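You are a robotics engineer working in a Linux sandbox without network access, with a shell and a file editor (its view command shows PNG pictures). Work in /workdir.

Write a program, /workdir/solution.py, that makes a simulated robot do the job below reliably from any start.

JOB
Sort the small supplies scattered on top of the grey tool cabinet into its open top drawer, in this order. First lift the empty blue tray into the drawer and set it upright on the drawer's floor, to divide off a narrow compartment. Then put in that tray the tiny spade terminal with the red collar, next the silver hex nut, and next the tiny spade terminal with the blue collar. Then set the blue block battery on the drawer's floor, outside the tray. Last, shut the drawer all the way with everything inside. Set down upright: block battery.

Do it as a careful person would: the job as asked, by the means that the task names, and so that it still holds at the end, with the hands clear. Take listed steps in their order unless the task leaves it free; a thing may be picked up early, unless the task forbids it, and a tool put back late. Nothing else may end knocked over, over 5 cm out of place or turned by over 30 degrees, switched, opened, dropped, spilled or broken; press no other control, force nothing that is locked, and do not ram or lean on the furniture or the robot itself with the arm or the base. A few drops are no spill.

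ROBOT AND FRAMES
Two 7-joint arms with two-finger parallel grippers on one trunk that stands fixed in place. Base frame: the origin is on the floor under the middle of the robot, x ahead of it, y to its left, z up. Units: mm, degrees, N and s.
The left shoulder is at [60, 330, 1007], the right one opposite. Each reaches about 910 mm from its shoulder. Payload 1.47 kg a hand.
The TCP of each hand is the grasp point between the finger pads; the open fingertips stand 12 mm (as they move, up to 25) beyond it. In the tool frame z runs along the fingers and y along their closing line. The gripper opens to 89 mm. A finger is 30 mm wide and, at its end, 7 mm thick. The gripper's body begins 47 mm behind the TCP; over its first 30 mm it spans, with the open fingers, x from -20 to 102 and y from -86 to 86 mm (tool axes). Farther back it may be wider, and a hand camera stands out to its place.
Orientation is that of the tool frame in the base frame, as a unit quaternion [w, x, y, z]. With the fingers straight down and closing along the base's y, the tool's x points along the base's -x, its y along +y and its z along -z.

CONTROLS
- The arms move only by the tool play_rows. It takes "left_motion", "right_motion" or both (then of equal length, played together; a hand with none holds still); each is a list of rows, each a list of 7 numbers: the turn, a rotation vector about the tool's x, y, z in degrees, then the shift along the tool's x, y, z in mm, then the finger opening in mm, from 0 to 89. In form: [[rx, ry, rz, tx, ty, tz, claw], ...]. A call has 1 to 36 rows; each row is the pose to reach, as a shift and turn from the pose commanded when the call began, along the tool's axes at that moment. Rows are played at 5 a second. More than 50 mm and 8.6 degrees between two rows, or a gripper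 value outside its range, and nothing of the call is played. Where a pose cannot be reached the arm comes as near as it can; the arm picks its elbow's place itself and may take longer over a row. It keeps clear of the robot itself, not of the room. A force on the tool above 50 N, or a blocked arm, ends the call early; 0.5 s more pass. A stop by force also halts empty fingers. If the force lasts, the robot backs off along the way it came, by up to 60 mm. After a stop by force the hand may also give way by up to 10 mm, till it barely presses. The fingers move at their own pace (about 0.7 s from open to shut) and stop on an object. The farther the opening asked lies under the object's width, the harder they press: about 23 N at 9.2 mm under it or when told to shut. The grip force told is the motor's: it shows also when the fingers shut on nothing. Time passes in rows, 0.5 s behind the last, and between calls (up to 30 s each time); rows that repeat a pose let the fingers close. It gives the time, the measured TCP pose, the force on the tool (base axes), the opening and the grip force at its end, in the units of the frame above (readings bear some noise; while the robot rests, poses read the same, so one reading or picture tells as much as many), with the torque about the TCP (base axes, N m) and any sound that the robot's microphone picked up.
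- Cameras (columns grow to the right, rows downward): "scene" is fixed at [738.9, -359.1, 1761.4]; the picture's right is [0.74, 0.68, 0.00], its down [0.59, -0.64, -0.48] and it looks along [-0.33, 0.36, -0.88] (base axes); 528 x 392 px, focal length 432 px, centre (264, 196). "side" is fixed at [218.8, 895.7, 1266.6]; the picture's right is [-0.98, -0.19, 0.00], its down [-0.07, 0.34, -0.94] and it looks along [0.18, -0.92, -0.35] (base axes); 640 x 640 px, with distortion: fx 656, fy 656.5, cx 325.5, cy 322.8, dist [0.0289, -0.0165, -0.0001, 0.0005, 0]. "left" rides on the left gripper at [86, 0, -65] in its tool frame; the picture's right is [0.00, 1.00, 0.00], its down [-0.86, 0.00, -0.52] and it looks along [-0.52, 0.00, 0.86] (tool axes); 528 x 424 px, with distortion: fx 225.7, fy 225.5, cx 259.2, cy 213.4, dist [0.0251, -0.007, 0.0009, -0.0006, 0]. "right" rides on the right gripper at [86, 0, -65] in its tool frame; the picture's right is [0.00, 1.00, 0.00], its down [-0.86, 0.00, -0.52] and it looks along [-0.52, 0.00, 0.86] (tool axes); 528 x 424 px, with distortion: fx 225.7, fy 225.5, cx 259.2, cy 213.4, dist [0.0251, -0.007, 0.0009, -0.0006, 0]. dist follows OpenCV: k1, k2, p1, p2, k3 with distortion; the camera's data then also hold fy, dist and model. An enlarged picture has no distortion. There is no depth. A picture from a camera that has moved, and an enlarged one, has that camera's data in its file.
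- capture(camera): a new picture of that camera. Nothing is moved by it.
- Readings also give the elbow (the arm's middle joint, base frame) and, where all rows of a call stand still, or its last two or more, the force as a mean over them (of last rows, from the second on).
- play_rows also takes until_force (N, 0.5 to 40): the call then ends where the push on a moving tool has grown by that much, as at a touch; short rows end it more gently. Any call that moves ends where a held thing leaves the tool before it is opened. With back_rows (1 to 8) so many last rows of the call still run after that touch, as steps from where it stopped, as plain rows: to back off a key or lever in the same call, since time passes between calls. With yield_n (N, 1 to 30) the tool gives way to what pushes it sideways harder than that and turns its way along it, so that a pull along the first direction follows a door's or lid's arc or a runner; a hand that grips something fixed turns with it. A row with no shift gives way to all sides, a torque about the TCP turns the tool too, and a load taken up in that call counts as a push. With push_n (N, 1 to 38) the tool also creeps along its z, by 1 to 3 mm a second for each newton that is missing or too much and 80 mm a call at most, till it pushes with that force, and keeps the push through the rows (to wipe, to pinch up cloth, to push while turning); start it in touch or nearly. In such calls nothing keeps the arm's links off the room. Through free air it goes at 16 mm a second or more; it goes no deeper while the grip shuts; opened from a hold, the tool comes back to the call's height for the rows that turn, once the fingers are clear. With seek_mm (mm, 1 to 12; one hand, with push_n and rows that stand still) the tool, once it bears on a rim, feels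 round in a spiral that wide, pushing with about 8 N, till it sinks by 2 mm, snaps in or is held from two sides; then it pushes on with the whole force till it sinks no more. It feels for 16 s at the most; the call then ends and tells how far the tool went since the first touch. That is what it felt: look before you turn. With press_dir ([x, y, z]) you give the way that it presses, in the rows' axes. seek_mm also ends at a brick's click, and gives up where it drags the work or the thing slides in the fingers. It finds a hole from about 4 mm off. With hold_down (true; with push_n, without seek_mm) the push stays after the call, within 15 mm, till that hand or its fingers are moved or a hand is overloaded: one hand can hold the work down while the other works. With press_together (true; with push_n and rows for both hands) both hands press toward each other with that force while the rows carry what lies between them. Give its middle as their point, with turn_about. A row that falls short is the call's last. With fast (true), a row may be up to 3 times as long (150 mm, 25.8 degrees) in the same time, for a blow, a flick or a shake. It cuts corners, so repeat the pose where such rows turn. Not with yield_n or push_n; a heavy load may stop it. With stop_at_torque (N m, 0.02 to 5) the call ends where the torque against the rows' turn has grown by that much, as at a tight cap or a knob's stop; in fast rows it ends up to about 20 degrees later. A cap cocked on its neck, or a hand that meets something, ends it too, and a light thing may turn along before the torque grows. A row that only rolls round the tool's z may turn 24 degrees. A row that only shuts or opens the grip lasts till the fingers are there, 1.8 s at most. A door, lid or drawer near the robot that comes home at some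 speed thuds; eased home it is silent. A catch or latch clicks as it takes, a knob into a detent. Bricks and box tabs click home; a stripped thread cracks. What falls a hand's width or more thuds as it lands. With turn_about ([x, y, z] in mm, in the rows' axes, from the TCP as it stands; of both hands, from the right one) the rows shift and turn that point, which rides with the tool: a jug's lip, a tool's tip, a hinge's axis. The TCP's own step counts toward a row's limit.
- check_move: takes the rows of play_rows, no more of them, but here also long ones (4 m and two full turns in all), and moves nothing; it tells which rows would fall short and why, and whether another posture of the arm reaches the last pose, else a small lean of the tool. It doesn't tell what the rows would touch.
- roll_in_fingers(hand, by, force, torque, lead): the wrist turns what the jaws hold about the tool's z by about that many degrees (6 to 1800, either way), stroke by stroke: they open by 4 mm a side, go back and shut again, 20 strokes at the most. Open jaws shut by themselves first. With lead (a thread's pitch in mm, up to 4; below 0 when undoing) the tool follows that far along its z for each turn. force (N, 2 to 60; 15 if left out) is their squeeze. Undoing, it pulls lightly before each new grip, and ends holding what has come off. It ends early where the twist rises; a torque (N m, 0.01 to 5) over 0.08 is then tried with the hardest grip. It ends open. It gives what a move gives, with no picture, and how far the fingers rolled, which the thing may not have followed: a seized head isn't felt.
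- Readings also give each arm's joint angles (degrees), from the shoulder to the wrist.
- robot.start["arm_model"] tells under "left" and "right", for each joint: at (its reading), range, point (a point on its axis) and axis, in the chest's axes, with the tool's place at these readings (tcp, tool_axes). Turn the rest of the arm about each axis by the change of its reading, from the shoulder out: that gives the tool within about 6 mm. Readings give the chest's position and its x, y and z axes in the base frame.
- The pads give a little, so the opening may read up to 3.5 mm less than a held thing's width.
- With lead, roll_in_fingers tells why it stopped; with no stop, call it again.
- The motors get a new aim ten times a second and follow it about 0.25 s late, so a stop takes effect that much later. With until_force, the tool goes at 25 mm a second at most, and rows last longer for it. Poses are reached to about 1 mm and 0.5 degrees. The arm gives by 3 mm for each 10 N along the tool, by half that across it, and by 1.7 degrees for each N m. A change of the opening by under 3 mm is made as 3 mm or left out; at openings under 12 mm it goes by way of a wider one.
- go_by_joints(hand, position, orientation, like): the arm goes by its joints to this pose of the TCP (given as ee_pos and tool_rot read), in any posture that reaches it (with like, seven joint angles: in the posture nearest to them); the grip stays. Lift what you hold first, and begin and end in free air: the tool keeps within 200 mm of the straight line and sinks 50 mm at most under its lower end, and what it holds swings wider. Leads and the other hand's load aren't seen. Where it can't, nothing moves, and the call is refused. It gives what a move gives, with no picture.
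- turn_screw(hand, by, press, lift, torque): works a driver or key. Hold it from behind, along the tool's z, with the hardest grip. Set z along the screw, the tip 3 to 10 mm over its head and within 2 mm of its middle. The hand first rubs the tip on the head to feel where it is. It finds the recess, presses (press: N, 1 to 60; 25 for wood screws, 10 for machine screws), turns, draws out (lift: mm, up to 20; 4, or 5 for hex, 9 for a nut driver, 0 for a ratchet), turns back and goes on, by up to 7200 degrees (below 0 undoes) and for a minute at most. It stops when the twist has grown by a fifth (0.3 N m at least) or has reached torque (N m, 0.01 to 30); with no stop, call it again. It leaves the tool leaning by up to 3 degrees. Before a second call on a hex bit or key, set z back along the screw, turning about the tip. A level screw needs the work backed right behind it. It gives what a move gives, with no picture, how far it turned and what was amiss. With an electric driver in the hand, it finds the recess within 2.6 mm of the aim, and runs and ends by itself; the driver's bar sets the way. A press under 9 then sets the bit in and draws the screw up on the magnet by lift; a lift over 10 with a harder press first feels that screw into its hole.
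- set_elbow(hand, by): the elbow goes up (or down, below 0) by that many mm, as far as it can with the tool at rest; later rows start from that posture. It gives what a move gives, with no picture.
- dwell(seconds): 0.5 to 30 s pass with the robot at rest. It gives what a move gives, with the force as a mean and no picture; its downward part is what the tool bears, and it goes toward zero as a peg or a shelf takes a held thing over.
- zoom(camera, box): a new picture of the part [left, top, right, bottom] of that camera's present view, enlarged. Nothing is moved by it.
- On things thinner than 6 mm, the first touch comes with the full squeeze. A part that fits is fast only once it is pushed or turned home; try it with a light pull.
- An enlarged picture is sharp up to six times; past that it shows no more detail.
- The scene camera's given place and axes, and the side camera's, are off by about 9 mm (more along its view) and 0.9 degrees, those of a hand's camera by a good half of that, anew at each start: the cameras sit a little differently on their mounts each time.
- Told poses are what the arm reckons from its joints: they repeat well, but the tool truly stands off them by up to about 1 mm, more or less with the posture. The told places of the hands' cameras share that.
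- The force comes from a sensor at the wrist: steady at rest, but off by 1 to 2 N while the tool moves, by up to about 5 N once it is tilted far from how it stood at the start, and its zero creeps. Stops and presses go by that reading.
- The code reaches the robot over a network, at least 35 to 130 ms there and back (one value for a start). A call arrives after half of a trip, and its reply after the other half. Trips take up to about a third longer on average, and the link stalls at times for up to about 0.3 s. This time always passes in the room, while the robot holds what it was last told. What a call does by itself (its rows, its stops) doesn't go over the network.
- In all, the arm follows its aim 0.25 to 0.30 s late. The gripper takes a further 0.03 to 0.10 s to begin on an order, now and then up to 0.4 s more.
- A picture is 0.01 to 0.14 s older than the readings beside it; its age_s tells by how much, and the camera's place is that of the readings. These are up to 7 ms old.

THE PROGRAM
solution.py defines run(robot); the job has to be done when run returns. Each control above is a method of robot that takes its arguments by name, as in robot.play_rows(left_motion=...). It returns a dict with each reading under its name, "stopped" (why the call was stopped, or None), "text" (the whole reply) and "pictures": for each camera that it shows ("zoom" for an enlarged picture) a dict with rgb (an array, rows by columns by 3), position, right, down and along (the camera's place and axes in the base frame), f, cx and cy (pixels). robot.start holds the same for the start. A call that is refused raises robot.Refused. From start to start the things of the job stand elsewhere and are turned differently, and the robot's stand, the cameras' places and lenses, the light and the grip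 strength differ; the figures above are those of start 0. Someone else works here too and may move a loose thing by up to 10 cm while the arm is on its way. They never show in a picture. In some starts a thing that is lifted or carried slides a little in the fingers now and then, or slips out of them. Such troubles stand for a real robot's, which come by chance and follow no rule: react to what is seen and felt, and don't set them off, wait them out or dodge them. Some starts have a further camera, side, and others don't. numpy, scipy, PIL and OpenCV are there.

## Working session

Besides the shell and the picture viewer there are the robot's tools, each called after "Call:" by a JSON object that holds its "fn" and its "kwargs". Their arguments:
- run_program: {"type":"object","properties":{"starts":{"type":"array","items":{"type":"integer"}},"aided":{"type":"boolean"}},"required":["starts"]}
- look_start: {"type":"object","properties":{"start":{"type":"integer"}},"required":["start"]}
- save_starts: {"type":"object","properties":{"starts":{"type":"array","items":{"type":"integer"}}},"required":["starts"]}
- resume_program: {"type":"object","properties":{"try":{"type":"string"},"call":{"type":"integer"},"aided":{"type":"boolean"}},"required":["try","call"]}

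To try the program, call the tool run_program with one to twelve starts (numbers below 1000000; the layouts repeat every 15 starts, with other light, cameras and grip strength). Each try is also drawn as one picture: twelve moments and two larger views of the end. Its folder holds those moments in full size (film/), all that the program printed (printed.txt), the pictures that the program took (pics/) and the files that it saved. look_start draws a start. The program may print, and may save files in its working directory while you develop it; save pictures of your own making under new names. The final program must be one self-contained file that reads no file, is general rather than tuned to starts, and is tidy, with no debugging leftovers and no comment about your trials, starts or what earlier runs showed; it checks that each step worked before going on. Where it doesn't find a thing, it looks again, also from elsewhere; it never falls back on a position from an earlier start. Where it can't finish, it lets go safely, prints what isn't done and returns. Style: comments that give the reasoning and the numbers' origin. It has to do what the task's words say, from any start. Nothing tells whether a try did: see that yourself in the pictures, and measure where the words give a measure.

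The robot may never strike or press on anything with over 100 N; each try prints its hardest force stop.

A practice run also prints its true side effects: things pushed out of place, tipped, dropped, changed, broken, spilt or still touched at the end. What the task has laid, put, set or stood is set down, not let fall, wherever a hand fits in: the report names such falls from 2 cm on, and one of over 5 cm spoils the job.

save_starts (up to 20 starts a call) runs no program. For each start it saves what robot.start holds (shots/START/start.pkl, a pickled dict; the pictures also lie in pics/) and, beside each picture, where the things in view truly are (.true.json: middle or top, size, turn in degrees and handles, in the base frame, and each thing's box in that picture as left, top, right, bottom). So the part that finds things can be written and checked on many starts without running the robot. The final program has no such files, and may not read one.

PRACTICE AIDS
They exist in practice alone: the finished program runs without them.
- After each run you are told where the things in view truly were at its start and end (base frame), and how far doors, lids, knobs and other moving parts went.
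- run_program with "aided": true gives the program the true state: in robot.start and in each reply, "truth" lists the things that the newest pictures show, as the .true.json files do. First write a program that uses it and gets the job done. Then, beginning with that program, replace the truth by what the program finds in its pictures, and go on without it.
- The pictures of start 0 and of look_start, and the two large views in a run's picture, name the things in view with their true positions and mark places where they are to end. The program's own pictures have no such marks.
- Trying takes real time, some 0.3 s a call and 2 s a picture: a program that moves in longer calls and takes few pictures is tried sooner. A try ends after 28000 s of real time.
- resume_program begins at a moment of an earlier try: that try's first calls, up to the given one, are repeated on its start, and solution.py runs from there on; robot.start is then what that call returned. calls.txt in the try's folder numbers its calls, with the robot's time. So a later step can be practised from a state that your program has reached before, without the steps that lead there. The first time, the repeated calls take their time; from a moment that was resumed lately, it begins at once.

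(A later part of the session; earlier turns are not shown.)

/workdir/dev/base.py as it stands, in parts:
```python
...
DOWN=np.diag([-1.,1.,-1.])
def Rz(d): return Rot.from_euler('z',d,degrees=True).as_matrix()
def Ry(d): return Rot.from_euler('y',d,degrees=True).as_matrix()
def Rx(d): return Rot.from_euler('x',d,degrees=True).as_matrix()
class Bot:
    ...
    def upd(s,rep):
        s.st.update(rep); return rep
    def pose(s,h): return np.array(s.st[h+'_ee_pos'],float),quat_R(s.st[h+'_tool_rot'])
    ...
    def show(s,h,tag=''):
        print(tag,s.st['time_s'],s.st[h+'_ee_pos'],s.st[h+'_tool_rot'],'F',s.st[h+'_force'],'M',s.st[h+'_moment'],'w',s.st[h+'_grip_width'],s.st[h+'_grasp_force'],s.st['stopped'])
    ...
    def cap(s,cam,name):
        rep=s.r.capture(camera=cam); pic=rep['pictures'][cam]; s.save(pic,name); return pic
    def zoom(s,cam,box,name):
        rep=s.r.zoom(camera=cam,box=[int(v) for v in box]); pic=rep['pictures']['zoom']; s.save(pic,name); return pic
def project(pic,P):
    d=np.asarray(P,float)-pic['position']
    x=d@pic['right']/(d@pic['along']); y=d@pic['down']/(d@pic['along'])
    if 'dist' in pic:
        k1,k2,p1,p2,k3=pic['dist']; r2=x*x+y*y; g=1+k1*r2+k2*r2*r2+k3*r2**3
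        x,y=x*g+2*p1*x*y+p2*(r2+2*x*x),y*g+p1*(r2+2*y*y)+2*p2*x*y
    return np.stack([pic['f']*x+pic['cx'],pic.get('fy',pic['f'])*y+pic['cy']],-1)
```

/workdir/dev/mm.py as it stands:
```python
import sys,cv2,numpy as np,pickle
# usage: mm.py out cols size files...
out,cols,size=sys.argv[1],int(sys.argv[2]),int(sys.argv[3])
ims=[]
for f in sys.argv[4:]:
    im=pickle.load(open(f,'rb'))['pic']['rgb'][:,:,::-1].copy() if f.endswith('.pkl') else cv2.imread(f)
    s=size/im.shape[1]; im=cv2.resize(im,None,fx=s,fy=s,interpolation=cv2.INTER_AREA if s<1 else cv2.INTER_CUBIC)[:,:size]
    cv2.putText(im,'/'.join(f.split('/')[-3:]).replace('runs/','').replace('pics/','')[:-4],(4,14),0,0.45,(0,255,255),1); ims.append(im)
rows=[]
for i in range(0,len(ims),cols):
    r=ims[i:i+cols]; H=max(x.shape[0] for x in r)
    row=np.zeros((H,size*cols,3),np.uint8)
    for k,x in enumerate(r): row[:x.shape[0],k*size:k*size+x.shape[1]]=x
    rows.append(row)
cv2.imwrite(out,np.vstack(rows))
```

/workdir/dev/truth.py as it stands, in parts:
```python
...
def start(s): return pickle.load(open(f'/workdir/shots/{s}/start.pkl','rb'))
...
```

View /workdir/dev/v.png

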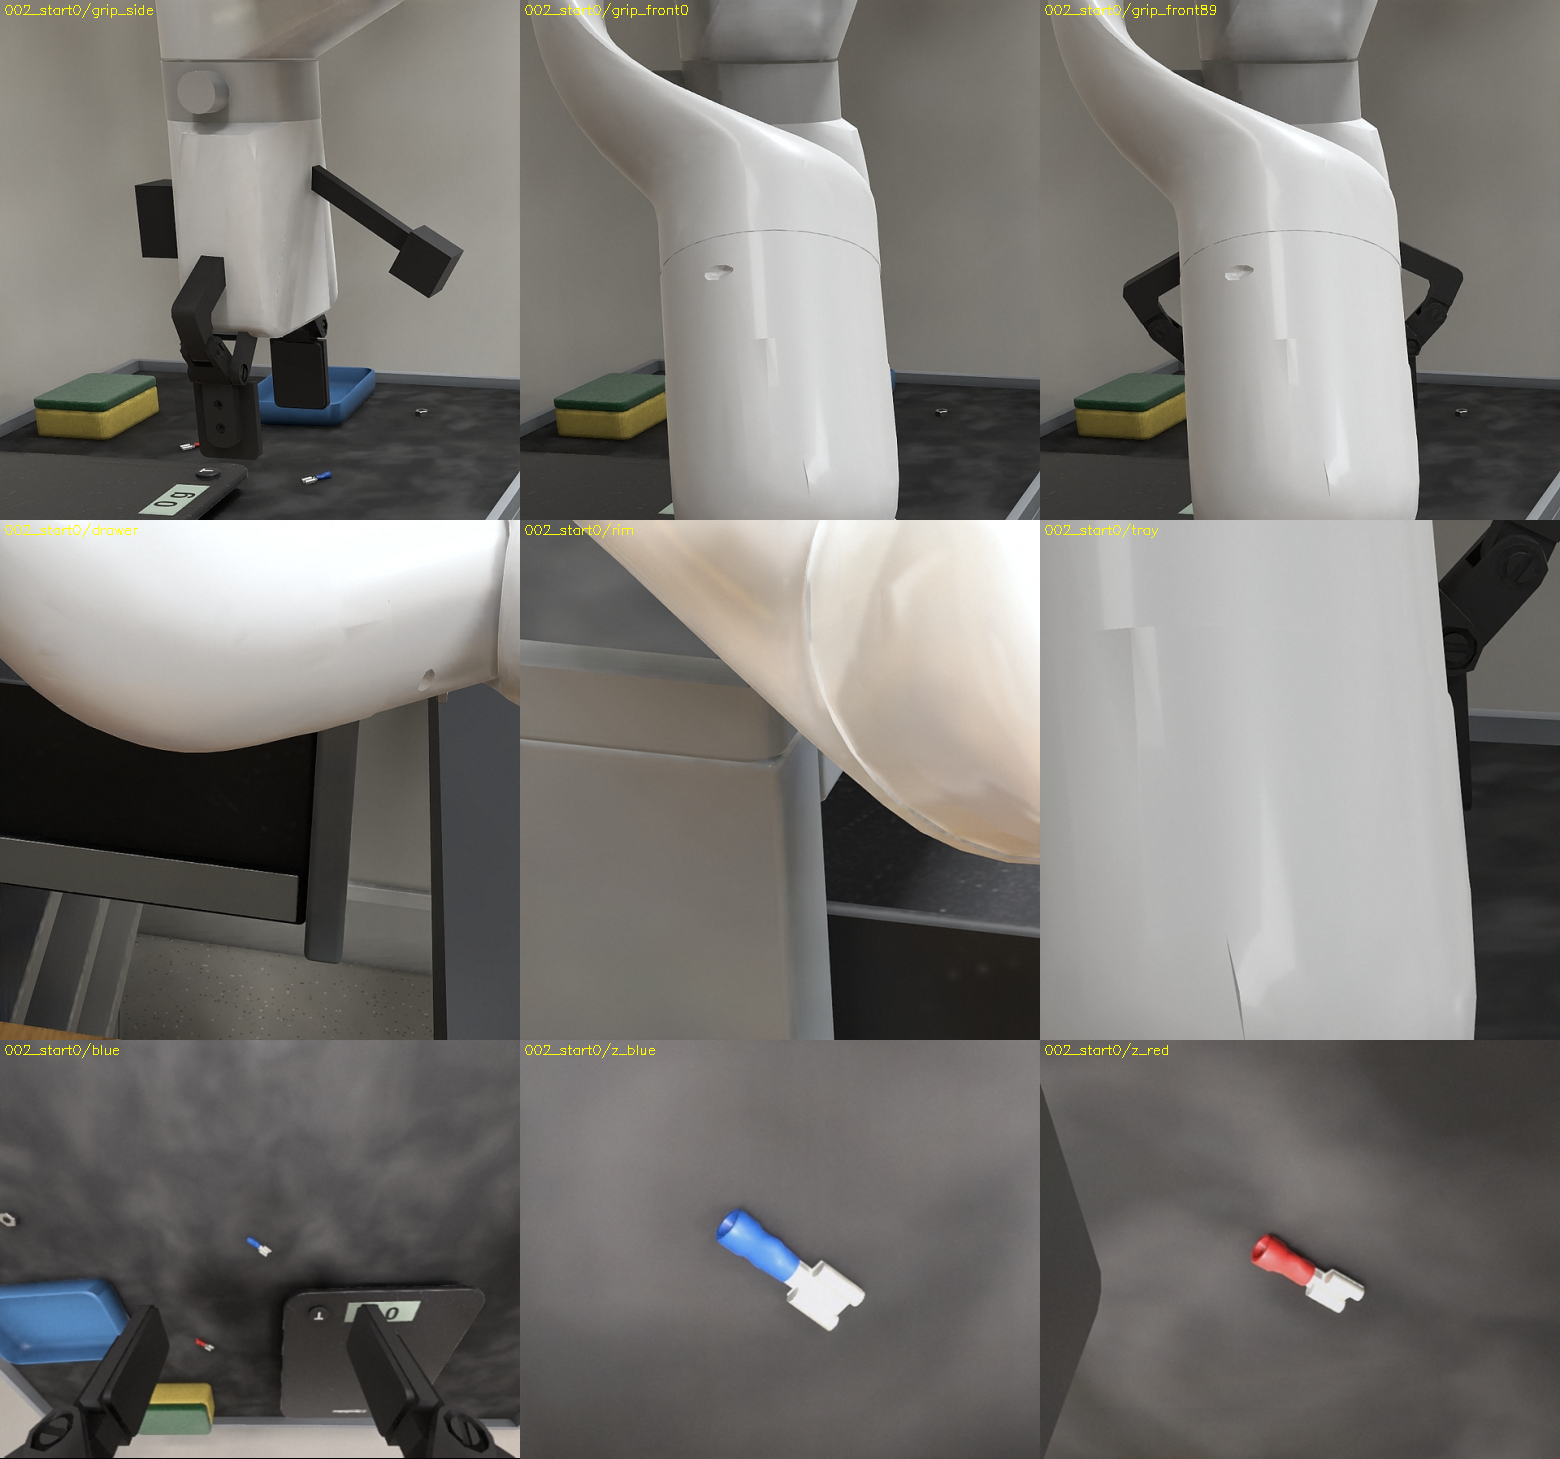

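```bash
cd /workdir; cat >> dev/base.py <<'E'

def tool(yaw,pitch=0,roll=0):
    return Rz(yaw)@DOWN@Ry(pitch)@Rx(roll)
def yaw_of(b,h):
    p,R=b.pose(h); y=np.degrees(np.arctan2(-R[0,1],R[1,1]))
    sg=1 if h=='left' else -1
    az=np.degrees(np.arctan2(330-sg*p[1],p[0]-60))
    est=sg*(b.st[h+'_joint angles'][6]+180-az)
    return y+360*round((est-y)/360)
def go(b,h,p,yaw,claw=None,pitch=0,step=45,hold=0,**kw):
    if claw is not None: b.claw[h]=claw
    p0,R0=b.pose(h); y0=yaw_of(b,h); p=np.array(p,float)
    t0=Rot.from_matrix(tool(y0).T@R0).as_rotvec(degrees=True); t1=np.array([0,pitch,0.])
    n=max(1,int(np.ceil(max(np.linalg.norm(p-p0)/step,(abs(yaw-y0)+np.linalg.norm(t1-t0))/8))))
    P=[(p0+(p-p0)*k/n,tool(y0+(yaw-y0)*k/n)@Rot.from_rotvec(t0+(t1-t0)*k/n,degrees=True).as_matrix()) for k in range(1,n+1)]
    P+=[P[-1]]*hold
    m=20 if abs(yaw-y0)>160 else 36
    for i in range(0,len(P),m):
        p0,R0=b.pose(h)
        rows=[[float(v) for v in (*Rot.from_matrix(R0.T@R).as_rotvec(degrees=True),*(R0.T@(q-p0)),b.claw[h])] for q,R in P[i:i+m]]
        rep=b.upd(b.r.play_rows(**{h+'_motion':rows},**kw))
        if rep['stopped']: break
    return rep
E
cat > dev/e2.py <<'E'
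def run(robot):
    b=Bot(robot); h='right'
    side=robot.start['pictures']['side']
    def zs(name,c,half=90):
        u,v=project(side,c); u=np.clip(u,half,640-half); v=np.clip(v,half,640-half); return b.zoom('side',[u-half,v-half,u+half,v+half],name)
    def J(h): print('   joints',b.st[h+'_joint angles'],b.st[h+'_elbow'])
    go(b,'left',[200,330,1300],90); b.show('left'); J('left')
    for yaw,w in [(10,89),(-80,89),(-80,40),(-80,20),(-80,0)]:
        go(b,h,[400,0,1150],yaw,claw=w,hold=4); b.show(h); J(h)
        zs('g_%d_%d'%(yaw,w),[400,0,1230],110)
    def touch(name,a,c,yaw,w=15):
        go(b,h,[a[0],a[1],1030],yaw,claw=w); go(b,h,a,yaw)
        go(b,h,c,yaw,step=4,until_force=3); b.show(h,name); J(h)
        go(b,h,a,yaw); go(b,h,[a[0],a[1],1030],yaw)
    touch('front',[370,0,975],[420,0,975],-180)
    touch('rimtop',[410,0,1010],[410,0,980],-180)
    touch('rimin',[460,0,987],[410,0,987],-180)
    touch('rimside',[530,-215,987],[530,-280,987],-90)
    touch('paneltop',[222,0,985],[222,0,920],-180)
    touch('walltop',[320,-241,985],[320,-241,900],-90)
    touch('handletop',[185,-50,985],[185,-50,920],-180)
    touch('panelin',[270,0,935],[235,0,935],-180)
    go(b,h,[320,0,1030],-90); J(h)
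    b.cap(h,'dr90')
    zs('drawer',[250,380,880],110)
    zs('rim',[420,380,940],50)
    zs('tray',[645,-172,971],50)
    go(b,h,[560,-170,1060],-180); J(h)
    b.cap(h,'near180')
    go(b,h,[620,-170,1060],-90); J(h)
    pic=b.cap(h,'tray90')
    u,v=project(pic,[645,-172,971]); b.zoom(h,[u-132,v-106,u+132,v+106],'ztray')
    go(b,h,[446,-210,1080],-90); J(h)
    pic=b.cap(h,'bat90')
    u,v=project(pic,[446,-210,984]); b.zoom(h,[u-66,v-53,u+66,v+53],'zbat')
    u,v=project(pic,[541,-165,962]); b.zoom(h,[u-44,v-35,u+44,v+35],'znut')
E
cat dev/base.py dev/e2.py > solution.py
```

```text
(no output)
```

Call:
{"fn": "run_program", "kwargs": {"starts": [0]}}

```text
start 0: the program ran to its end; ended at 94 s after 65 calls; force stops 0; side effects: none; picture: runs/003_start0/film.png
truly, at the start (base frame, mm): small parts tray middle [645.0, -172.0, 971.0], turned -86.0 degrees; top tool cabinet drawer inside top [431.0, 60.0, 799.0], turned -90.0 degrees; red spade terminal middle [691.0, -38.0, 962.0], turned -138.0 degrees; hex nut middle [541.0, -165.0, 962.0], turned -175.0 degrees; blue spade terminal middle [566.0, 22.0, 962.0], turned -131.0 degrees; block battery middle [446.0, -210.0, 984.0], turned 24.0 degrees; top tool cabinet drawer middle [331.0, 60.0, 841.0], slid to 200.0 (shut 0.0, open 375.0); kitchen scale tare button middle [626.0, 75.0, 979.0], slid to -0.0 (shut 0.0, open 2.0); hex key set middle [370.0, 115.0, 813.0], turned -72.0 degrees; tape measure middle [334.0, 273.0, 832.0], turned -105.0 degrees; kitchen scale middle [710.0, 133.0, 969.0], turned -88.0 degrees
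truly, at the end (base frame, mm): small parts tray middle [645.0, -172.0, 971.0], turned -86.0 degrees; top tool cabinet drawer inside top [430.0, 60.0, 799.0], turned -90.0 degrees; red spade terminal middle [691.0, -38.0, 962.0], turned -138.0 degrees; hex nut middle [541.0, -165.0, 962.0], turned -175.0 degrees; blue spade terminal middle [566.0, 22.0, 962.0], turned -131.0 degrees; block battery middle [446.0, -210.0, 984.0], turned 24.0 degrees; top tool cabinet drawer middle [330.0, 60.0, 841.0], slid to 200.9 (shut 0.0, open 375.0); marker pen middle [321.0, -73.0, 808.0], turned -109.0 degrees; kitchen scale tare button middle [626.0, 75.0, 979.0], slid to -0.0 (shut 0.0, open 2.0); sponge middle [800.0, -87.0, 976.0]; hex key set middle [369.0, 115.0, 813.0], turned -72.0 degrees; kitchen scale middle [710.0, 133.0, 969.0], turned -88.0 degrees
truly, parts that move: top tool cabinet drawer slides from 0 (shut) to 375 (open) mm: 200 at the start, 200 to 200.9 on the way, 200.9 at the end; kitchen scale tare button slides from 0 (shut) to 2 (open) mm: -0 at the start, -0 to -0 on the way, -0 at the end; second tool cabinet drawer slides from 0 (shut) to 375 (open) mm: 0 at the start, 0 to 0 on the way, 0 at the end; third tool cabinet drawer slides from 0 (shut) to 375 (open) mm: 0 at the start, 0 to 0 on the way, 0 at the end
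line, as far along as the tool got
   joints [40.9, 1.2, 2.4, 110.8, 0.0, 68.0, 43.6] [102.9, -290.0, 1299.0]
rimin 34.8 [432.8, 0.2, 986.4] [0.0, 1.0, -0.002, 0.0] F [0.8, 0.0, -0.3] M [0.01, 0.01, 0.01] w 14.8 0.1 stopped in row 9 (right hand): the force on the tool changed by as much as was asked; the commanded pose now lies on the row's line, as far along as the tool got
   joints [39.2, 4.6, 2.4, 108.2, -0.2, 67.1, 41.9] [116.9, -280.0, 1294.9]
rimside 44.5 [530.2, -256.9, 986.6] [-0.001, 0.707, 0.708, -0.001] F [0.3, 0.6, -0.2] M [-0.01, 0.04, -0.01] w 14.8 0.0 stopped in row 13 (right hand): the force on the tool changed by as much as was asked; the commanded pose now lies on the row's line, as far along as the tool got
   joints [18.4, 0.6, -9.6, 113.0, 0.1, 66.5, -81.3] [114.9, -321.1, 1299.0]
paneltop 52.9 [222.9, 0.5, 955.9] [-0.001, 1.0, 0.0, -0.002] F [0.3, -0.1, 0.3] M [0.03, 0.02, 0.0] w 14.8 0.1 stopped in row 10 (right hand): the force on the tool changed by as much as was asked; the commanded pose now lies on the row's line, as far along as the tool got
   joints [27.8, -22.5, 32.7, 137.5, 13.7, 62.5, 52.0] [-15.9, -338.0, 1295.2]
walltop 62.3 [277.6, -135.3, 1001.6] [0.01, 0.898, 0.439, -0.011] F [0.3, -0.3, -0.2] M [0.04, 0.04, 0.0] w 14.8 0.0 stopped in row 9 (right hand): the arm was blocked (forearm on something outside); the commanded pose is now the measured one
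   joints [26.5, -36.5, 12.7, 142.3, 6.8, 75.1, -17.2] [-63.8, -379.0, 1272.9]
handletop 71.5 [185.5, -49.7, 953.4] [0.0, 1.0, -0.001, 0.0] F [0.2, -0.1, 0.3] M [-0.01, 0.0, 0.0] w 14.8 0.0 stopped in row 10 (right hand): the force on the tool changed by as much as was asked; the commanded pose now lies on the row's line, as far along as the tool got
   joints [15.8, -44.2, 42.4, 146.6, 29.7, 71.7, 38.8] [-118.8, -344.0, 1243.9]
panelin 78.6 [240.5, -0.0, 934.2] [0.0, 1.0, 0.0, 0.0] F [0.1, -0.1, -0.2] M [0.01, 0.0, 0.0] w 14.8 0.1 stopped in row 10 (right hand): the force on the tool changed by as much as was asked; the commanded pose now lies on the row's line, as far along as the tool got
   joints [7.0, -25.2, 50.2, 138.0, 22.1, 60.6, 43.1] [-39.2, -300.9, 1286.1]
   joints [17.2, -13.4, 31.2, 118.3, 7.3, 73.4, -44.4] [29.0, -311.0, 1302.0]
   joints [0.8, 9.5, 18.8, 90.7, -3.1, 80.3, 19.8] [156.9, -311.9, 1288.1]
   joints [-5.5, 24.5, 29.9, 72.4, -11.9, 86.0, -67.1] [224.9, -319.9, 1255.0]
   joints [-13.5, -16.3, 26.3, 113.3, 7.3, 81.4, -79.1] [29.0, -299.1, 1300.8]
```

```bash
cd /workdir; R=runs/003_start0; cut -c1-200 $R/printed.txt | head -20; python3 dev/mm.py dev/v.png 3 500 $R/{g_10_89,g_-80_89,g_-80_20,drawer,rim,tray,near180,ztray,zbat}.pkl
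```

```text
 3.1 [199.4, 330.5, 1299.5] [0.001, 0.708, -0.706, 0.002] F [-0.5, -0.1, 0.1] M [0.01, -0.07, 0.0] w 88.7 0.1 None
   joints [27.4, -41.1, -7.6, 89.3, -6.4, 131.2, -72.4] [-73.1, 406.8, 1261.9]
 5.8 [400.5, 0.0, 1149.9] [-0.001, -0.088, 0.996, -0.001] F [0.3, 0.0, 0.1] M [0.01, 0.04, -0.01] w 88.7 0.0 None
   joints [47.2, 1.8, -3.2, 84.7, 0.1, 93.7, -146.1] [104.0, -286.8, 1297.8]
 9.8 [399.7, 0.2, 1150.1] [0.002, 0.642, 0.767, 0.001] F [0.0, 0.0, -0.1] M [0.0, 0.0, -0.01] w 88.7 0.1 None
   joints [46.5, 1.4, -2.3, 85.1, -0.1, 93.3, -55.9] [103.1, -287.9, 1298.9]
 11.6 [399.9, -0.0, 1150.1] [-0.002, 0.645, 0.764, 0.002] F [0.2, 0.0, -0.2] M [0.0, 0.03, 0.0] w 40.0 0.1 None
   joints [46.3, 1.4, -2.4, 85.1, 0.3, 93.3, -55.7] [103.1, -287.9, 1298.9]
 13.4 [399.9, 0.1, 1150.1] [0.002, 0.642, 0.767, -0.004] F [0.0, -0.1, 0.0] M [0.02, 0.0, -0.01] w 20.1 0.0 None
   joints [46.5, 2.0, -2.2, 84.4, -0.2, 94.0, -56.0] [105.1, -286.0, 1298.1]
 15.2 [399.9, -0.0, 1150.1] [-0.002, 0.641, 0.767, 0.002] F [0.1, 0.2, 0.0] M [-0.02, 0.01, -0.02] w 0.0 17.7 None
   joints [46.3, 1.4, -2.3, 85.1, 0.3, 93.3, -56.2] [102.7, -288.0, 1299.2]
front 22.0 [394.7, 0.5, 974.9] [0.0, 1.0, 0.003, 0.0] F [-0.8, -0.2, -0.1] M [0.01, 0.02, -0.02] w 14.8 0.0 stopped in row 8 (right hand): the force on the tool changed by as much as was asked; the co
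   joints [42.5, -0.1, 2.1, 115.7, 0.0, 64.4, 44.3] [97.0, -292.9, 1300.0]
rimtop 27.8 [409.7, 0.2, 995.4] [0.0, 1.0, -0.002, 0.0] F [0.1, -0.1, 0.6] M [0.02, 0.01, -0.01] w 14.8 0.1 stopped in row 6 (right hand): the force on the tool changed by as much as was asked; the co
   joints [40.9, 1.2, 2.4, 110.8, 0.0, 68.0, 43.6] [102.9, -290.0, 1299.0]
rimin 34.8 [432.8, 0.2, 986.4] [0.0, 1.0, -0.002, 0.0] F [0.8, 0.0, -0.3] M [0.01, 0.01, 0.01] w 14.8 0.1 stopped in row 9 (right hand): the force on the tool changed by as much as was asked; the comm
   joints [39.2, 4.6, 2.4, 108.2, -0.2, 67.1, 41.9] [116.9, -280.0, 1294.9]
rimside 44.5 [530.2, -256.9, 986.6] [-0.001, 0.707, 0.708, -0.001] F [0.3, 0.6, -0.2] M [-0.01, 0.04, -0.01] w 14.8 0.0 stopped in row 13 (right hand): the force on the tool changed by as much as was 
   joints [18.4, 0.6, -9.6, 113.0, 0.1, 66.5, -81.3] [114.9, -321.1, 1299.0]
```

View /workdir/dev/v.png

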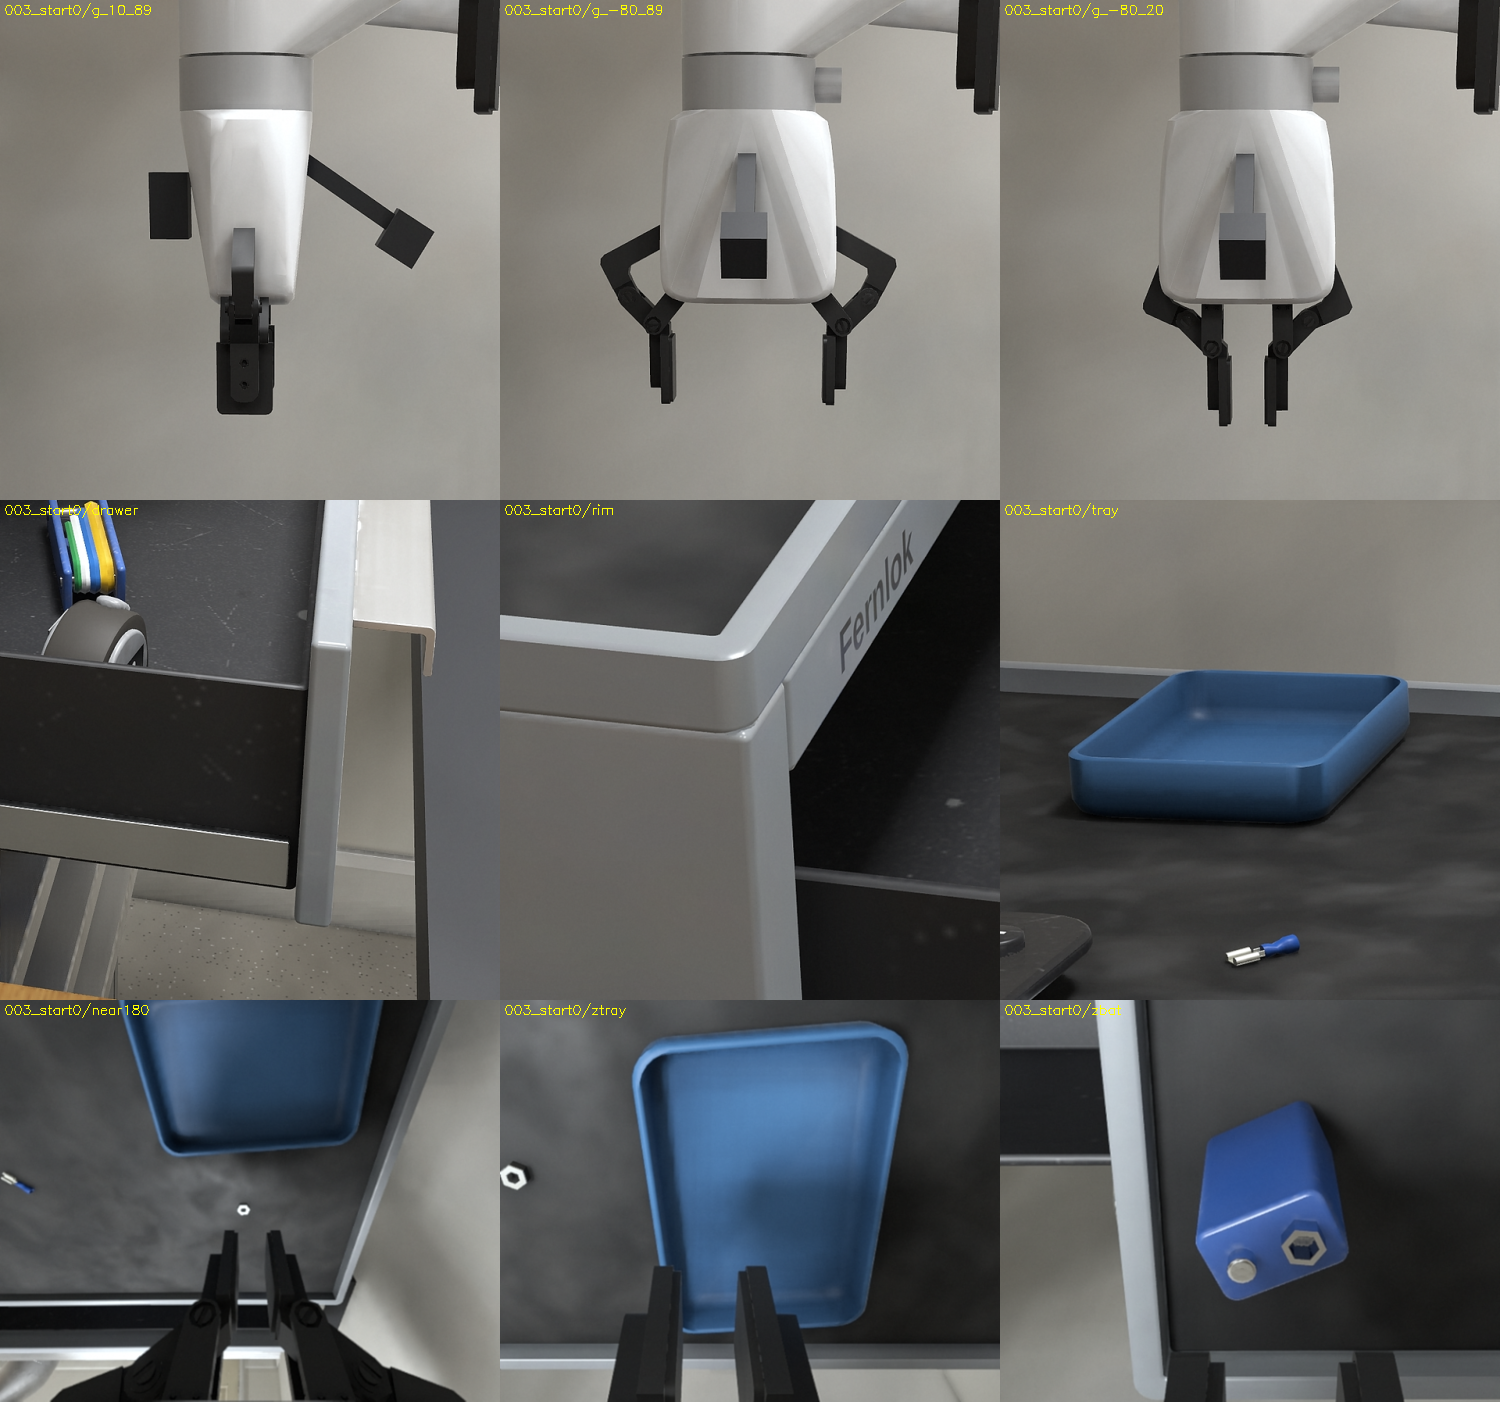

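View /workdir/runs/003_start0/film.png

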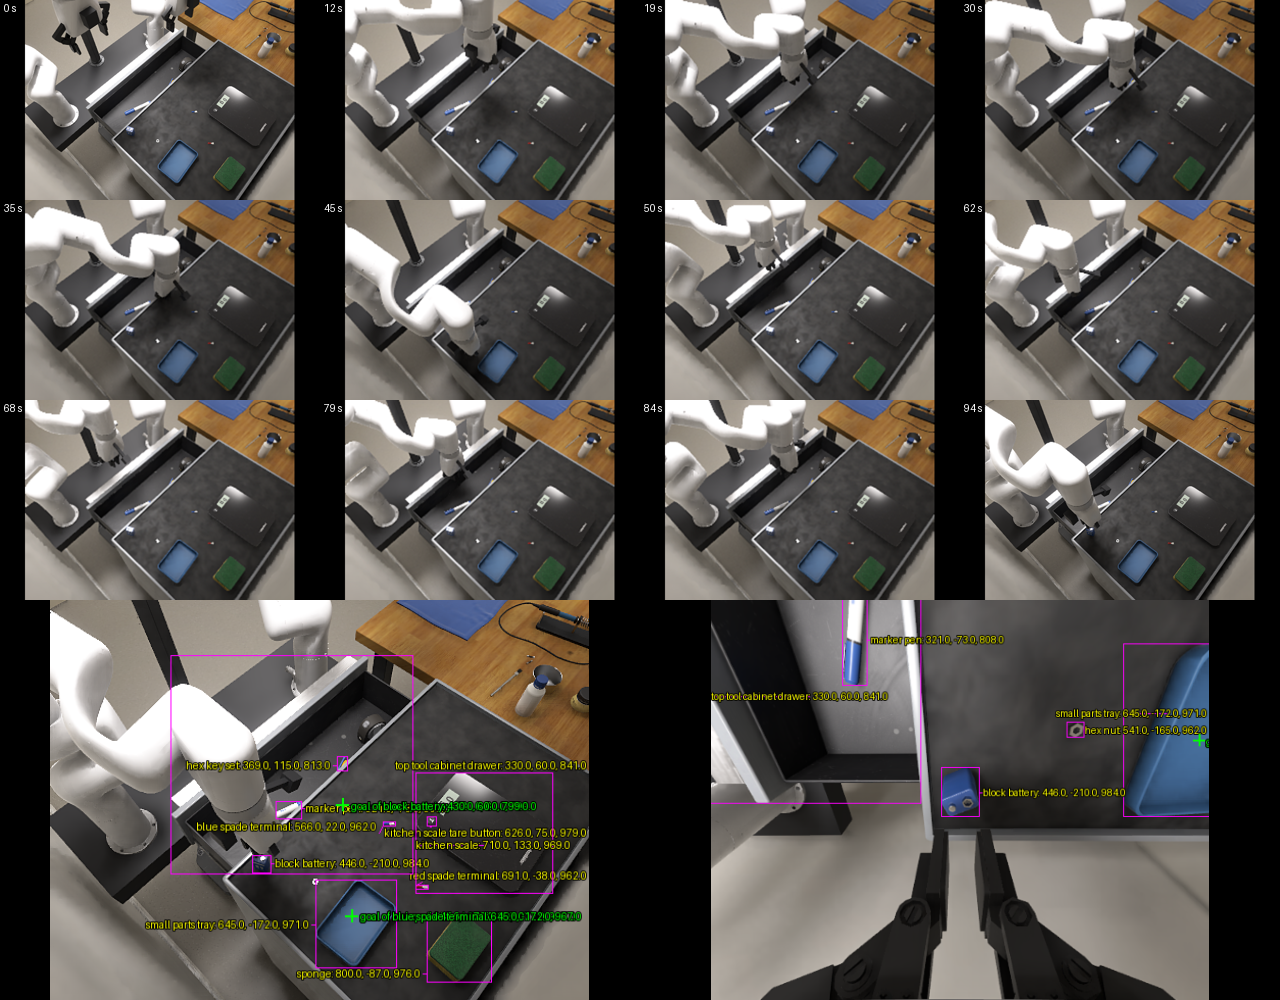

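```bash
cd /workdir; R=runs/003_start0; ls $R/film; sed -n 33,50p $R/calls.txt; python3 -c "
import cv2;print(cv2.imread('$R/film.png').shape)"
```

```text
00_0s.png
01_12s.png
02_19s.png
03_30s.png
04_35s.png
05_45s.png
06_50s.png
07_62s.png
08_68s.png
09_79s.png
10_84s.png
11_94s.png
33 50.4 s play_rows
34 52.9 s play_rows
35 53.8 s play_rows
36 54.7 s play_rows
37 56.7 s play_rows
38 58.8 s play_rows
39 62.3 s play_rows
40 64.2 s play_rows
41 65.3 s play_rows
42 67.8 s play_rows
43 68.8 s play_rows
44 71.5 s play_rows
45 72.4 s play_rows
46 73.5 s play_rows
47 74.7 s play_rows
48 76.0 s play_rows
49 78.6 s play_rows
50 79.7 s play_rows
(1000, 1280, 3)
```

```bash
cd /workdir; cat > dev/e3.py <<'E'
CAM=np.array([86,0,-65.])
def run(robot):
    b=Bot(robot)
    def J(h): print('   joints',b.st[h+'_joint angles'],b.st[h+'_elbow'])
    def look(h,c,yaw,pitch,name):
        p=np.array(c,float)-tool(yaw,pitch)@CAM
        go(b,h,p,yaw,pitch=pitch,claw=10,hold=1); b.show(h,name); J(h); b.cap(h,name)
    go(b,'left',[350,340,1300],150,claw=10); b.show('left'); J('left')
    look('right',(520,-130,1240),-90,31,'R1')
    look('right',(720,-130,1240),-180,31,'R2')
    look('right',(640,-130,1200),-225,0,'R3')
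    go(b,'right',[370,-310,1300],-170); b.show('right'); J('right')
    look('left',(720,230,1240),180,31,'L2')
    look('left',(640,230,1200),225,0,'L3')
    look('left',(520,230,1240),90,31,'L1')
    look('left',(325,210,1160),90,31,'D1')
    look('left',(325,50,1160),90,31,'D2')
    look('left',(325,-110,1160),90,31,'D3')
E
cat dev/base.py dev/e3.py > solution.py
```

```text
(no output)
```

Call:
{"fn": "run_program", "kwargs": {"starts": [0,1,2]}}

```text
start 0: the program ran to its end; ended at 35 s after 20 calls; force stops 0; side effects: none; picture: runs/004_start0/film.png
truly, at the start (base frame, mm): small parts tray middle [645.0, -172.0, 971.0], turned -86.0 degrees; top tool cabinet drawer inside top [431.0, 60.0, 799.0], turned -90.0 degrees; red spade terminal middle [691.0, -38.0, 962.0], turned -138.0 degrees; hex nut middle [541.0, -165.0, 962.0], turned -175.0 degrees; blue spade terminal middle [566.0, 22.0, 962.0], turned -131.0 degrees; block battery middle [446.0, -210.0, 984.0], turned 24.0 degrees; top tool cabinet drawer middle [331.0, 60.0, 841.0], slid to 200.0 (shut 0.0, open 375.0); kitchen scale tare button middle [626.0, 75.0, 979.0], slid to -0.0 (shut 0.0, open 2.0); hex key set middle [370.0, 115.0, 813.0], turned -72.0 degrees; tape measure middle [334.0, 273.0, 832.0], turned -105.0 degrees; kitchen scale middle [710.0, 133.0, 969.0], turned -88.0 degrees
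truly, at the end (base frame, mm): small parts tray middle [645.0, -172.0, 971.0], turned -86.0 degrees; top tool cabinet drawer inside top [431.0, 60.0, 799.0], turned -90.0 degrees; red spade terminal middle [691.0, -38.0, 962.0], turned -138.0 degrees; hex nut middle [541.0, -165.0, 962.0], turned -175.0 degrees; blue spade terminal middle [566.0, 22.0, 962.0], turned -131.0 degrees; block battery middle [446.0, -210.0, 984.0], turned 24.0 degrees; top tool cabinet drawer middle [331.0, 60.0, 841.0], slid to 200.0 (shut 0.0, open 375.0); marker pen middle [321.0, -73.0, 808.0], turned -109.0 degrees; hex key set middle [370.0, 115.0, 813.0], turned -72.0 degrees; kitchen scale tare button middle [626.0, 75.0, 979.0], slid to -0.0 (shut 0.0, open 2.0); tape measure middle [334.0, 273.0, 832.0], turned -105.0 degrees; second tool cabinet drawer middle [531.0, 60.0, 694.0], slid to 0.0 (shut 0.0, open 375.0); kitchen scale middle [710.0, 133.0, 969.0], turned -88.0 degrees
truly, parts that move: top tool cabinet drawer slides from 0 (shut) to 375 (open) mm: 200 at the start, 200 to 200 on the way, 200 at the end; kitchen scale tare button slides from 0 (shut) to 2 (open) mm: -0 at the start, -0 to -0 on the way, -0 at the end; second tool cabinet drawer slides from 0 (shut) to 375 (open) mm: 0 at the start, 0 to 0 on the way, 0 at the end
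 4.6 [349.9, 340.1, 1299.3] [0.001, 0.966, -0.259, 0.0] F [-0.1, 0.1, -0.6] M [-0.02, -0.01, 0.0] w 10.4 0.1 None
   joints [20.7, -18.4, -14.3, 76.1, -5.2, 121.7, -25.7] [22.9, 357.8, 1300.9]
R1 8.6 [520.1, -170.6, 1140.1] [-0.191, 0.68, 0.682, 0.189] F [0.5, -0.1, 0.4] M [-0.04, 0.07, 0.02] w 10.4 0.1 None
   joints [26.4, -2.9, -21.1, 97.6, 30.2, 83.3, -88.1] [98.9, -332.0, 1301.9]
R2 12.0 [680.0, -129.8, 1140.1] [0.003, 0.963, -0.001, 0.269] F [-0.2, 0.4, 0.0] M [-0.03, -0.04, -0.03] w 10.4 0.1 None
   joints [32.2, 12.9, -12.9, 84.5, -9.8, 53.9, 24.2] [164.2, -278.1, 1281.0]
R3 15.0 [578.7, -69.2, 1135.5] [0.001, 0.924, -0.383, 0.0] F [0.2, 0.1, -0.1] M [-0.01, 0.02, -0.01] w 10.4 0.1 None
   joints [34.0, 28.3, -12.9, 51.1, 6.2, 101.2, 68.8] [219.0, -237.0, 1240.9]
 18.2 [372.2, -310.4, 1299.0] [0.0, 0.996, 0.086, 0.0] F [-0.1, -0.1, -0.1] M [0.01, -0.02, -0.01] w 10.4 0.0 None
   joints [33.6, -15.0, -20.7, 72.7, -6.1, 121.1, 0.4] [47.1, -361.0, 1303.1]
L2 21.0 [680.8, 230.8, 1140.3] [-0.001, 0.964, 0.0, 0.266] F [-0.2, -0.5, -0.1] M [0.05, -0.05, 0.05] w 10.4 0.0 None
   joints [19.2, 7.1, -9.2, 92.0, -5.6, 50.7, 12.8] [146.1, 308.9, 1291.1]
L3 24.0 [579.0, 169.1, 1135.3] [0.002, 0.923, 0.384, 0.001] F [0.0, -0.8, 0.0] M [0.13, 0.0, 0.0] w 10.4 0.2 None
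   joints [24.0, 16.5, -9.0, 68.4, 2.6, 95.1, 60.8] [185.1, 282.9, 1272.9]
L1 29.2 [520.0, 270.8, 1140.3] [-0.188, -0.68, 0.683, -0.19] F [-0.6, -0.6, 0.3] M [0.14, -0.06, 0.04] w 10.4 0.1 None
   joints [26.6, -2.5, -34.1, 95.8, 29.3, 90.5, -98.4] [100.1, 343.0, 1302.0]
D1 31.2 [324.8, 249.6, 1060.1] [0.188, 0.682, -0.682, 0.188] F [-0.3, -0.3, 0.5] M [0.13, -0.02, 0.02] w 10.4 0.0 None
   joints [19.9, -46.1, -20.1, 142.8, 16.6, 78.9, -87.6] [-99.9, 406.9, 1246.1]
D2 33.0 [325.0, 90.3, 1060.5] [-0.189, -0.681, 0.682, -0.187] F [-0.3, -0.7, 0.5] M [0.17, -0.01, 0.02] w 10.4 0.1 None
   joints [29.5, -37.4, -2.3, 141.8, 28.9, 63.6, -72.9] [-58.1, 399.0, 1271.9]
D3 34.9 [325.7, -70.6, 1060.1] [0.189, 0.682, -0.681, 0.188] F [-0.3, -0.2, 0.5] M [0.1, -0.02, 0.02] w 10.4 0.1 None
   joints [35.3, -17.3, 12.5, 127.9, 32.1, 49.5, -59.0] [21.9, 343.0, 1301.9]

start 1: the program ran to its end; ended at 34 s after 20 calls; force stops 0; side effects: none; picture: runs/004_start1/film.png
truly, at the start (base frame, mm): small parts tray middle [618.0, 32.0, 971.0], turned -98.0 degrees; top tool cabinet drawer inside top [431.0, 60.0, 799.0], turned -90.0 degrees; red spade terminal middle [462.0, -7.0, 962.0], turned 81.0 degrees; hex nut middle [505.0, -49.0, 962.0], turned -5.0 degrees; blue spade terminal middle [539.0, -14.0, 962.0], turned -109.0 degrees; block battery middle [449.0, 148.0, 984.0], turned -143.0 degrees; top tool cabinet drawer middle [331.0, 60.0, 841.0], slid to 200.0 (shut 0.0, open 375.0); kitchen scale tare button middle [626.0, 231.0, 979.0], slid to -0.0 (shut 0.0, open 2.0); tape measure middle [334.0, 273.0, 832.0], turned -105.0 degrees; hex key set middle [370.0, 115.0, 813.0], turned -72.0 degrees; kitchen scale middle [710.0, 289.0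, 969.0], turned -88.0 degrees
truly, at the end (base frame, mm): small parts tray middle [618.0, 32.0, 971.0], turned -98.0 degrees; top tool cabinet drawer inside top [431.0, 60.0, 799.0], turned -90.0 degrees; red spade terminal middle [462.0, -7.0, 962.0], turned 81.0 degrees; hex nut middle [505.0, -49.0, 962.0], turned -5.0 degrees; blue spade terminal middle [539.0, -14.0, 962.0], turned -109.0 degrees; block battery middle [449.0, 148.0, 984.0], turned -143.0 degrees; top tool cabinet drawer middle [331.0, 60.0, 841.0], slid to 200.0 (shut 0.0, open 375.0); marker pen middle [321.0, -73.0, 808.0], turned -109.0 degrees; hex key set middle [370.0, 115.0, 813.0], turned -72.0 degrees; flat screwdriver middle [533.0, -53.0, 814.0], turned -70.0 degrees; tape measure middle [334.0, 273.0, 832.0], turned -105.0 degrees; kitchen scale tare button middle [626.0, 231.0, 979.0], slid to -0.0 (shut 0.0, open 2.0); second tool cabinet drawer middle [531.0, 60.0, 694.0], slid to 0.0 (shut 0.0, open 375.0)
truly, parts that move: top tool cabinet drawer slides from 0 (shut) to 375 (open) mm: 200 at the start, 200 to 200 on the way, 200 at the end; kitchen scale tare button slides from 0 (shut) to 2 (open) mm: -0 at the start, -0 to -0 on the way, -0 at the end; second tool cabinet drawer slides from 0 (shut) to 375 (open) mm: 0 at the start, 0 to 0 on the way, 0 at the end
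 4.5 [349.9, 340.0, 1299.9] [0.001, 0.966, -0.258, -0.001] F [0.0, -0.3, 0.6] M [0.04, 0.0, 0.01] w 9.5 0.0 None
   joints [25.0, -18.6, -17.0, 75.8, -6.1, 122.0, -24.3] [24.8, 363.0, 1301.0]
R1 8.5 [519.9, -171.3, 1139.6] [-0.191, 0.681, 0.681, 0.188] F [0.2, 0.2, 0.3] M [-0.06, 0.03, 0.01] w 9.9 0.2 None
   joints [25.5, -3.0, -20.3, 97.7, 30.1, 83.2, -87.9] [98.2, -332.0, 1302.0]
R2 11.8 [680.1, -129.0, 1141.4] [0.0, 0.962, -0.001, 0.271] F [0.3, 0.3, -0.1] M [-0.04, 0.03, -0.03] w 9.9 0.0 None
   joints [31.5, 12.7, -12.0, 84.7, -9.9, 53.5, 24.3] [162.9, -278.9, 1281.9]
R3 14.8 [579.4, -69.8, 1135.0] [0.003, 0.925, -0.38, 0.0] F [0.2, 0.2, 0.3] M [-0.03, 0.02, 0.0] w 9.9 0.1 None
   joints [33.5, 28.5, -12.1, 50.8, 5.6, 101.4, 68.7] [220.0, -237.1, 1240.2]
 17.9 [369.2, -308.5, 1299.5] [0.0, 0.996, 0.085, 0.001] F [0.0, -0.1, 0.3] M [0.01, 0.01, 0.0] w 9.9 0.0 None
   joints [33.4, -15.5, -20.1, 73.2, -6.1, 121.1, 1.1] [44.1, -361.8, 1302.9]
L2 20.6 [680.2, 230.1, 1141.0] [0.0, 0.964, -0.002, 0.266] F [-0.6, 0.2, -1.5] M [-0.01, -0.22, -0.01] w 9.5 0.0 None
   joints [24.8, 7.1, -15.2, 92.1, -4.4, 50.6, 11.9] [144.1, 305.9, 1291.2]
L3 23.6 [578.9, 168.7, 1134.4] [0.002, 0.924, 0.384, 0.004] F [0.2, 0.0, 0.1] M [0.01, 0.03, 0.0] w 9.5 0.1 None
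   joints [28.8, 16.3, -15.0, 69.3, 4.1, 94.4, 59.8] [181.1, 279.0, 1274.0]
L1 28.7 [520.1, 270.7, 1140.5] [0.189, 0.683, -0.68, 0.189] F [-0.8, 1.5, 0.0] M [-0.19, -0.1, 0.05] w 9.5 0.0 None
   joints [31.5, -2.6, -38.8, 95.6, 29.2, 90.5, -97.7] [100.9, 344.0, 1302.1]
D1 30.7 [325.0, 250.8, 1059.8] [-0.189, -0.681, 0.682, -0.188] F [-0.9, 1.7, -0.3] M [-0.23, -0.13, 0.06] w 9.5 0.1 None
   joints [23.2, -47.0, -22.6, 143.0, 14.8, 78.3, -85.8] [-98.9, 420.0, 1242.1]
D2 32.5 [324.6, 90.1, 1060.2] [-0.19, -0.681, 0.683, -0.187] F [-0.8, 1.9, -0.1] M [-0.24, -0.11, 0.06] w 9.5 0.0 None
   joints [32.9, -37.7, -4.9, 142.1, 27.2, 62.6, -71.4] [-53.0, 407.9, 1270.9]
D3 34.2 [324.9, -70.3, 1060.2] [0.189, 0.682, -0.681, 0.191] F [-0.9, 1.7, -0.6] M [-0.26, -0.12, 0.06] w 9.5 0.0 None
   joints [39.0, -17.5, 9.3, 128.5, 31.0, 48.4, -58.2] [25.1, 348.1, 1302.1]

start 2: the program ran to its end; ended at 34 s after 20 calls; force stops 0; side effects: none; picture: runs/004_start2/film.png
truly, at the start (base frame, mm): small parts tray middle [603.0, 150.0, 971.0], turned -2.0 degrees; top tool cabinet drawer inside top [431.0, 60.0, 799.0], turned -90.0 degrees; red spade terminal middle [501.0, 142.0, 962.0], turned 45.0 degrees; hex nut middle [553.0, 16.0, 962.0], turned 140.0 degrees; blue spade terminal middle [461.0, -87.0, 962.0], turned -80.0 degrees; block battery middle [502.0, -201.0, 984.0], turned 42.0 degrees; top tool cabinet drawer middle [331.0, 60.0, 841.0], slid to 200.0 (shut 0.0, open 375.0); kitchen scale tare button middle [626.0, 256.0, 979.0], slid to -0.0 (shut 0.0, open 2.0); tape measure middle [334.0, 273.0, 832.0], turned -105.0 degrees; hex key set middle [370.0, 115.0, 813.0], turned -72.0 degrees; marker pen middle [321.0, -73.0, 808.0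], turned -109.0 degrees
truly, at the end (base frame, mm): small parts tray middle [603.0, 150.0, 971.0], turned -2.0 degrees; top tool cabinet drawer inside top [431.0, 60.0, 799.0], turned -90.0 degrees; red spade terminal middle [501.0, 142.0, 962.0], turned 45.0 degrees; hex nut middle [553.0, 16.0, 962.0], turned 140.0 degrees; blue spade terminal middle [461.0, -87.0, 962.0], turned -80.0 degrees; block battery middle [502.0, -201.0, 984.0], turned 42.0 degrees; top tool cabinet drawer middle [331.0, 60.0, 841.0], slid to 200.0 (shut 0.0, open 375.0); marker pen middle [321.0, -73.0, 808.0], turned -109.0 degrees; hex key set middle [370.0, 115.0, 813.0], turned -72.0 degrees; flat screwdriver middle [533.0, -53.0, 814.0], turned -70.0 degrees; tape measure middle [334.0, 273.0, 832.0], turned -105.0 degrees; second tool cabinet drawer middle [531.0, 60.0, 694.0], slid to 0.0 (shut 0.0, open 375.0)
truly, parts that move: top tool cabinet drawer slides from 0 (shut) to 375 (open) mm: 200 at the start, 200 to 200 on the way, 200 at the end; kitchen scale tare button slides from 0 (shut) to 2 (open) mm: -0 at the start, -0 to -0 on the way, -0 at the end; second tool cabinet drawer slides from 0 (shut) to 375 (open) mm: 0 at the start, 0 to 0 on the way, 0 at the end
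 4.4 [350.2, 339.9, 1300.6] [0.0, 0.966, -0.26, 0.001] F [-0.2, 0.1, 0.2] M [-0.02, -0.02, 0.0] w 9.6 0.0 None
   joints [8.0, -17.6, -6.4, 75.9, -2.2, 121.5, -29.4] [22.7, 340.9, 1302.1]
R1 8.4 [520.3, -170.6, 1139.8] [-0.191, 0.681, 0.681, 0.19] F [-0.9, -0.5, -1.6] M [0.19, -0.11, -0.08] w 10.0 0.1 None
   joints [24.0, -3.0, -18.7, 97.9, 30.3, 83.1, -88.0] [98.0, -331.9, 1301.9]
R2 11.7 [679.1, -129.9, 1139.8] [0.001, 0.963, 0.0, 0.27] F [-1.1, -0.6, 0.1] M [0.07, -0.13, 0.04] w 10.0 0.0 None
   joints [30.0, 12.5, -10.3, 85.2, -10.6, 53.3, 24.7] [162.9, -280.9, 1282.1]
R3 14.6 [579.5, -68.5, 1135.8] [0.003, 0.924, -0.383, -0.002] F [-0.2, 0.0, 0.2] M [-0.01, -0.03, 0.0] w 10.0 0.1 None
   joints [32.4, 29.2, -10.3, 49.4, 5.1, 102.2, 69.4] [223.9, -237.1, 1238.0]
 17.7 [370.8, -310.3, 1298.4] [-0.003, 0.996, 0.088, 0.002] F [-0.4, -0.1, 0.0] M [0.02, -0.06, 0.0] w 10.0 0.1 None
   joints [31.3, -15.4, -19.1, 73.5, -5.5, 120.7, -0.1] [43.1, -360.0, 1303.0]
L2 20.5 [679.4, 230.9, 1139.3] [-0.001, 0.964, 0.001, 0.266] F [0.7, -1.3, -1.8] M [0.23, -0.02, 0.06] w 9.6 0.1 None
   joints [9.2, 6.8, 1.6, 92.4, -7.5, 50.8, 14.0] [145.1, 314.9, 1292.0]
L3 23.4 [579.5, 169.0, 1135.1] [0.0, 0.924, 0.384, 0.002] F [-0.2, 0.0, -0.2] M [0.0, -0.04, 0.0] w 9.6 0.0 None
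   joints [15.9, 16.5, 1.8, 68.3, -0.6, 95.1, 62.7] [188.1, 292.0, 1273.0]
L1 28.5 [519.7, 271.0, 1140.1] [0.189, 0.681, -0.681, 0.191] F [0.1, -0.7, 0.4] M [0.1, 0.0, -0.02] w 9.6 0.0 None
   joints [10.2, -2.3, -18.2, 95.9, 30.2, 90.8, -98.8] [101.0, 339.0, 1301.9]
D1 30.4 [324.8, 250.9, 1059.9] [-0.189, -0.68, 0.683, -0.186] F [0.3, -0.4, 0.5] M [0.07, 0.02, -0.04] w 9.6 0.1 None
   joints [7.4, -43.1, -11.7, 142.0, 23.0, 82.2, -94.9] [-100.1, 362.1, 1256.1]
D2 32.3 [325.2, 89.7, 1060.5] [-0.19, -0.681, 0.681, -0.19] F [0.4, -0.6, 0.6] M [0.09, 0.04, -0.04] w 9.6 0.0 None
   joints [16.8, -37.7, 7.1, 141.3, 36.0, 67.3, -78.8] [-74.0, 363.9, 1271.1]
D3 34.0 [325.1, -69.7, 1059.8] [-0.19, -0.681, 0.681, -0.19] F [0.0, -0.1, 1.1] M [0.06, -0.02, -0.02] w 9.6 0.1 None
   joints [21.4, -18.9, 24.5, 127.7, 37.6, 51.7, -62.9] [5.9, 328.0, 1300.0]
```

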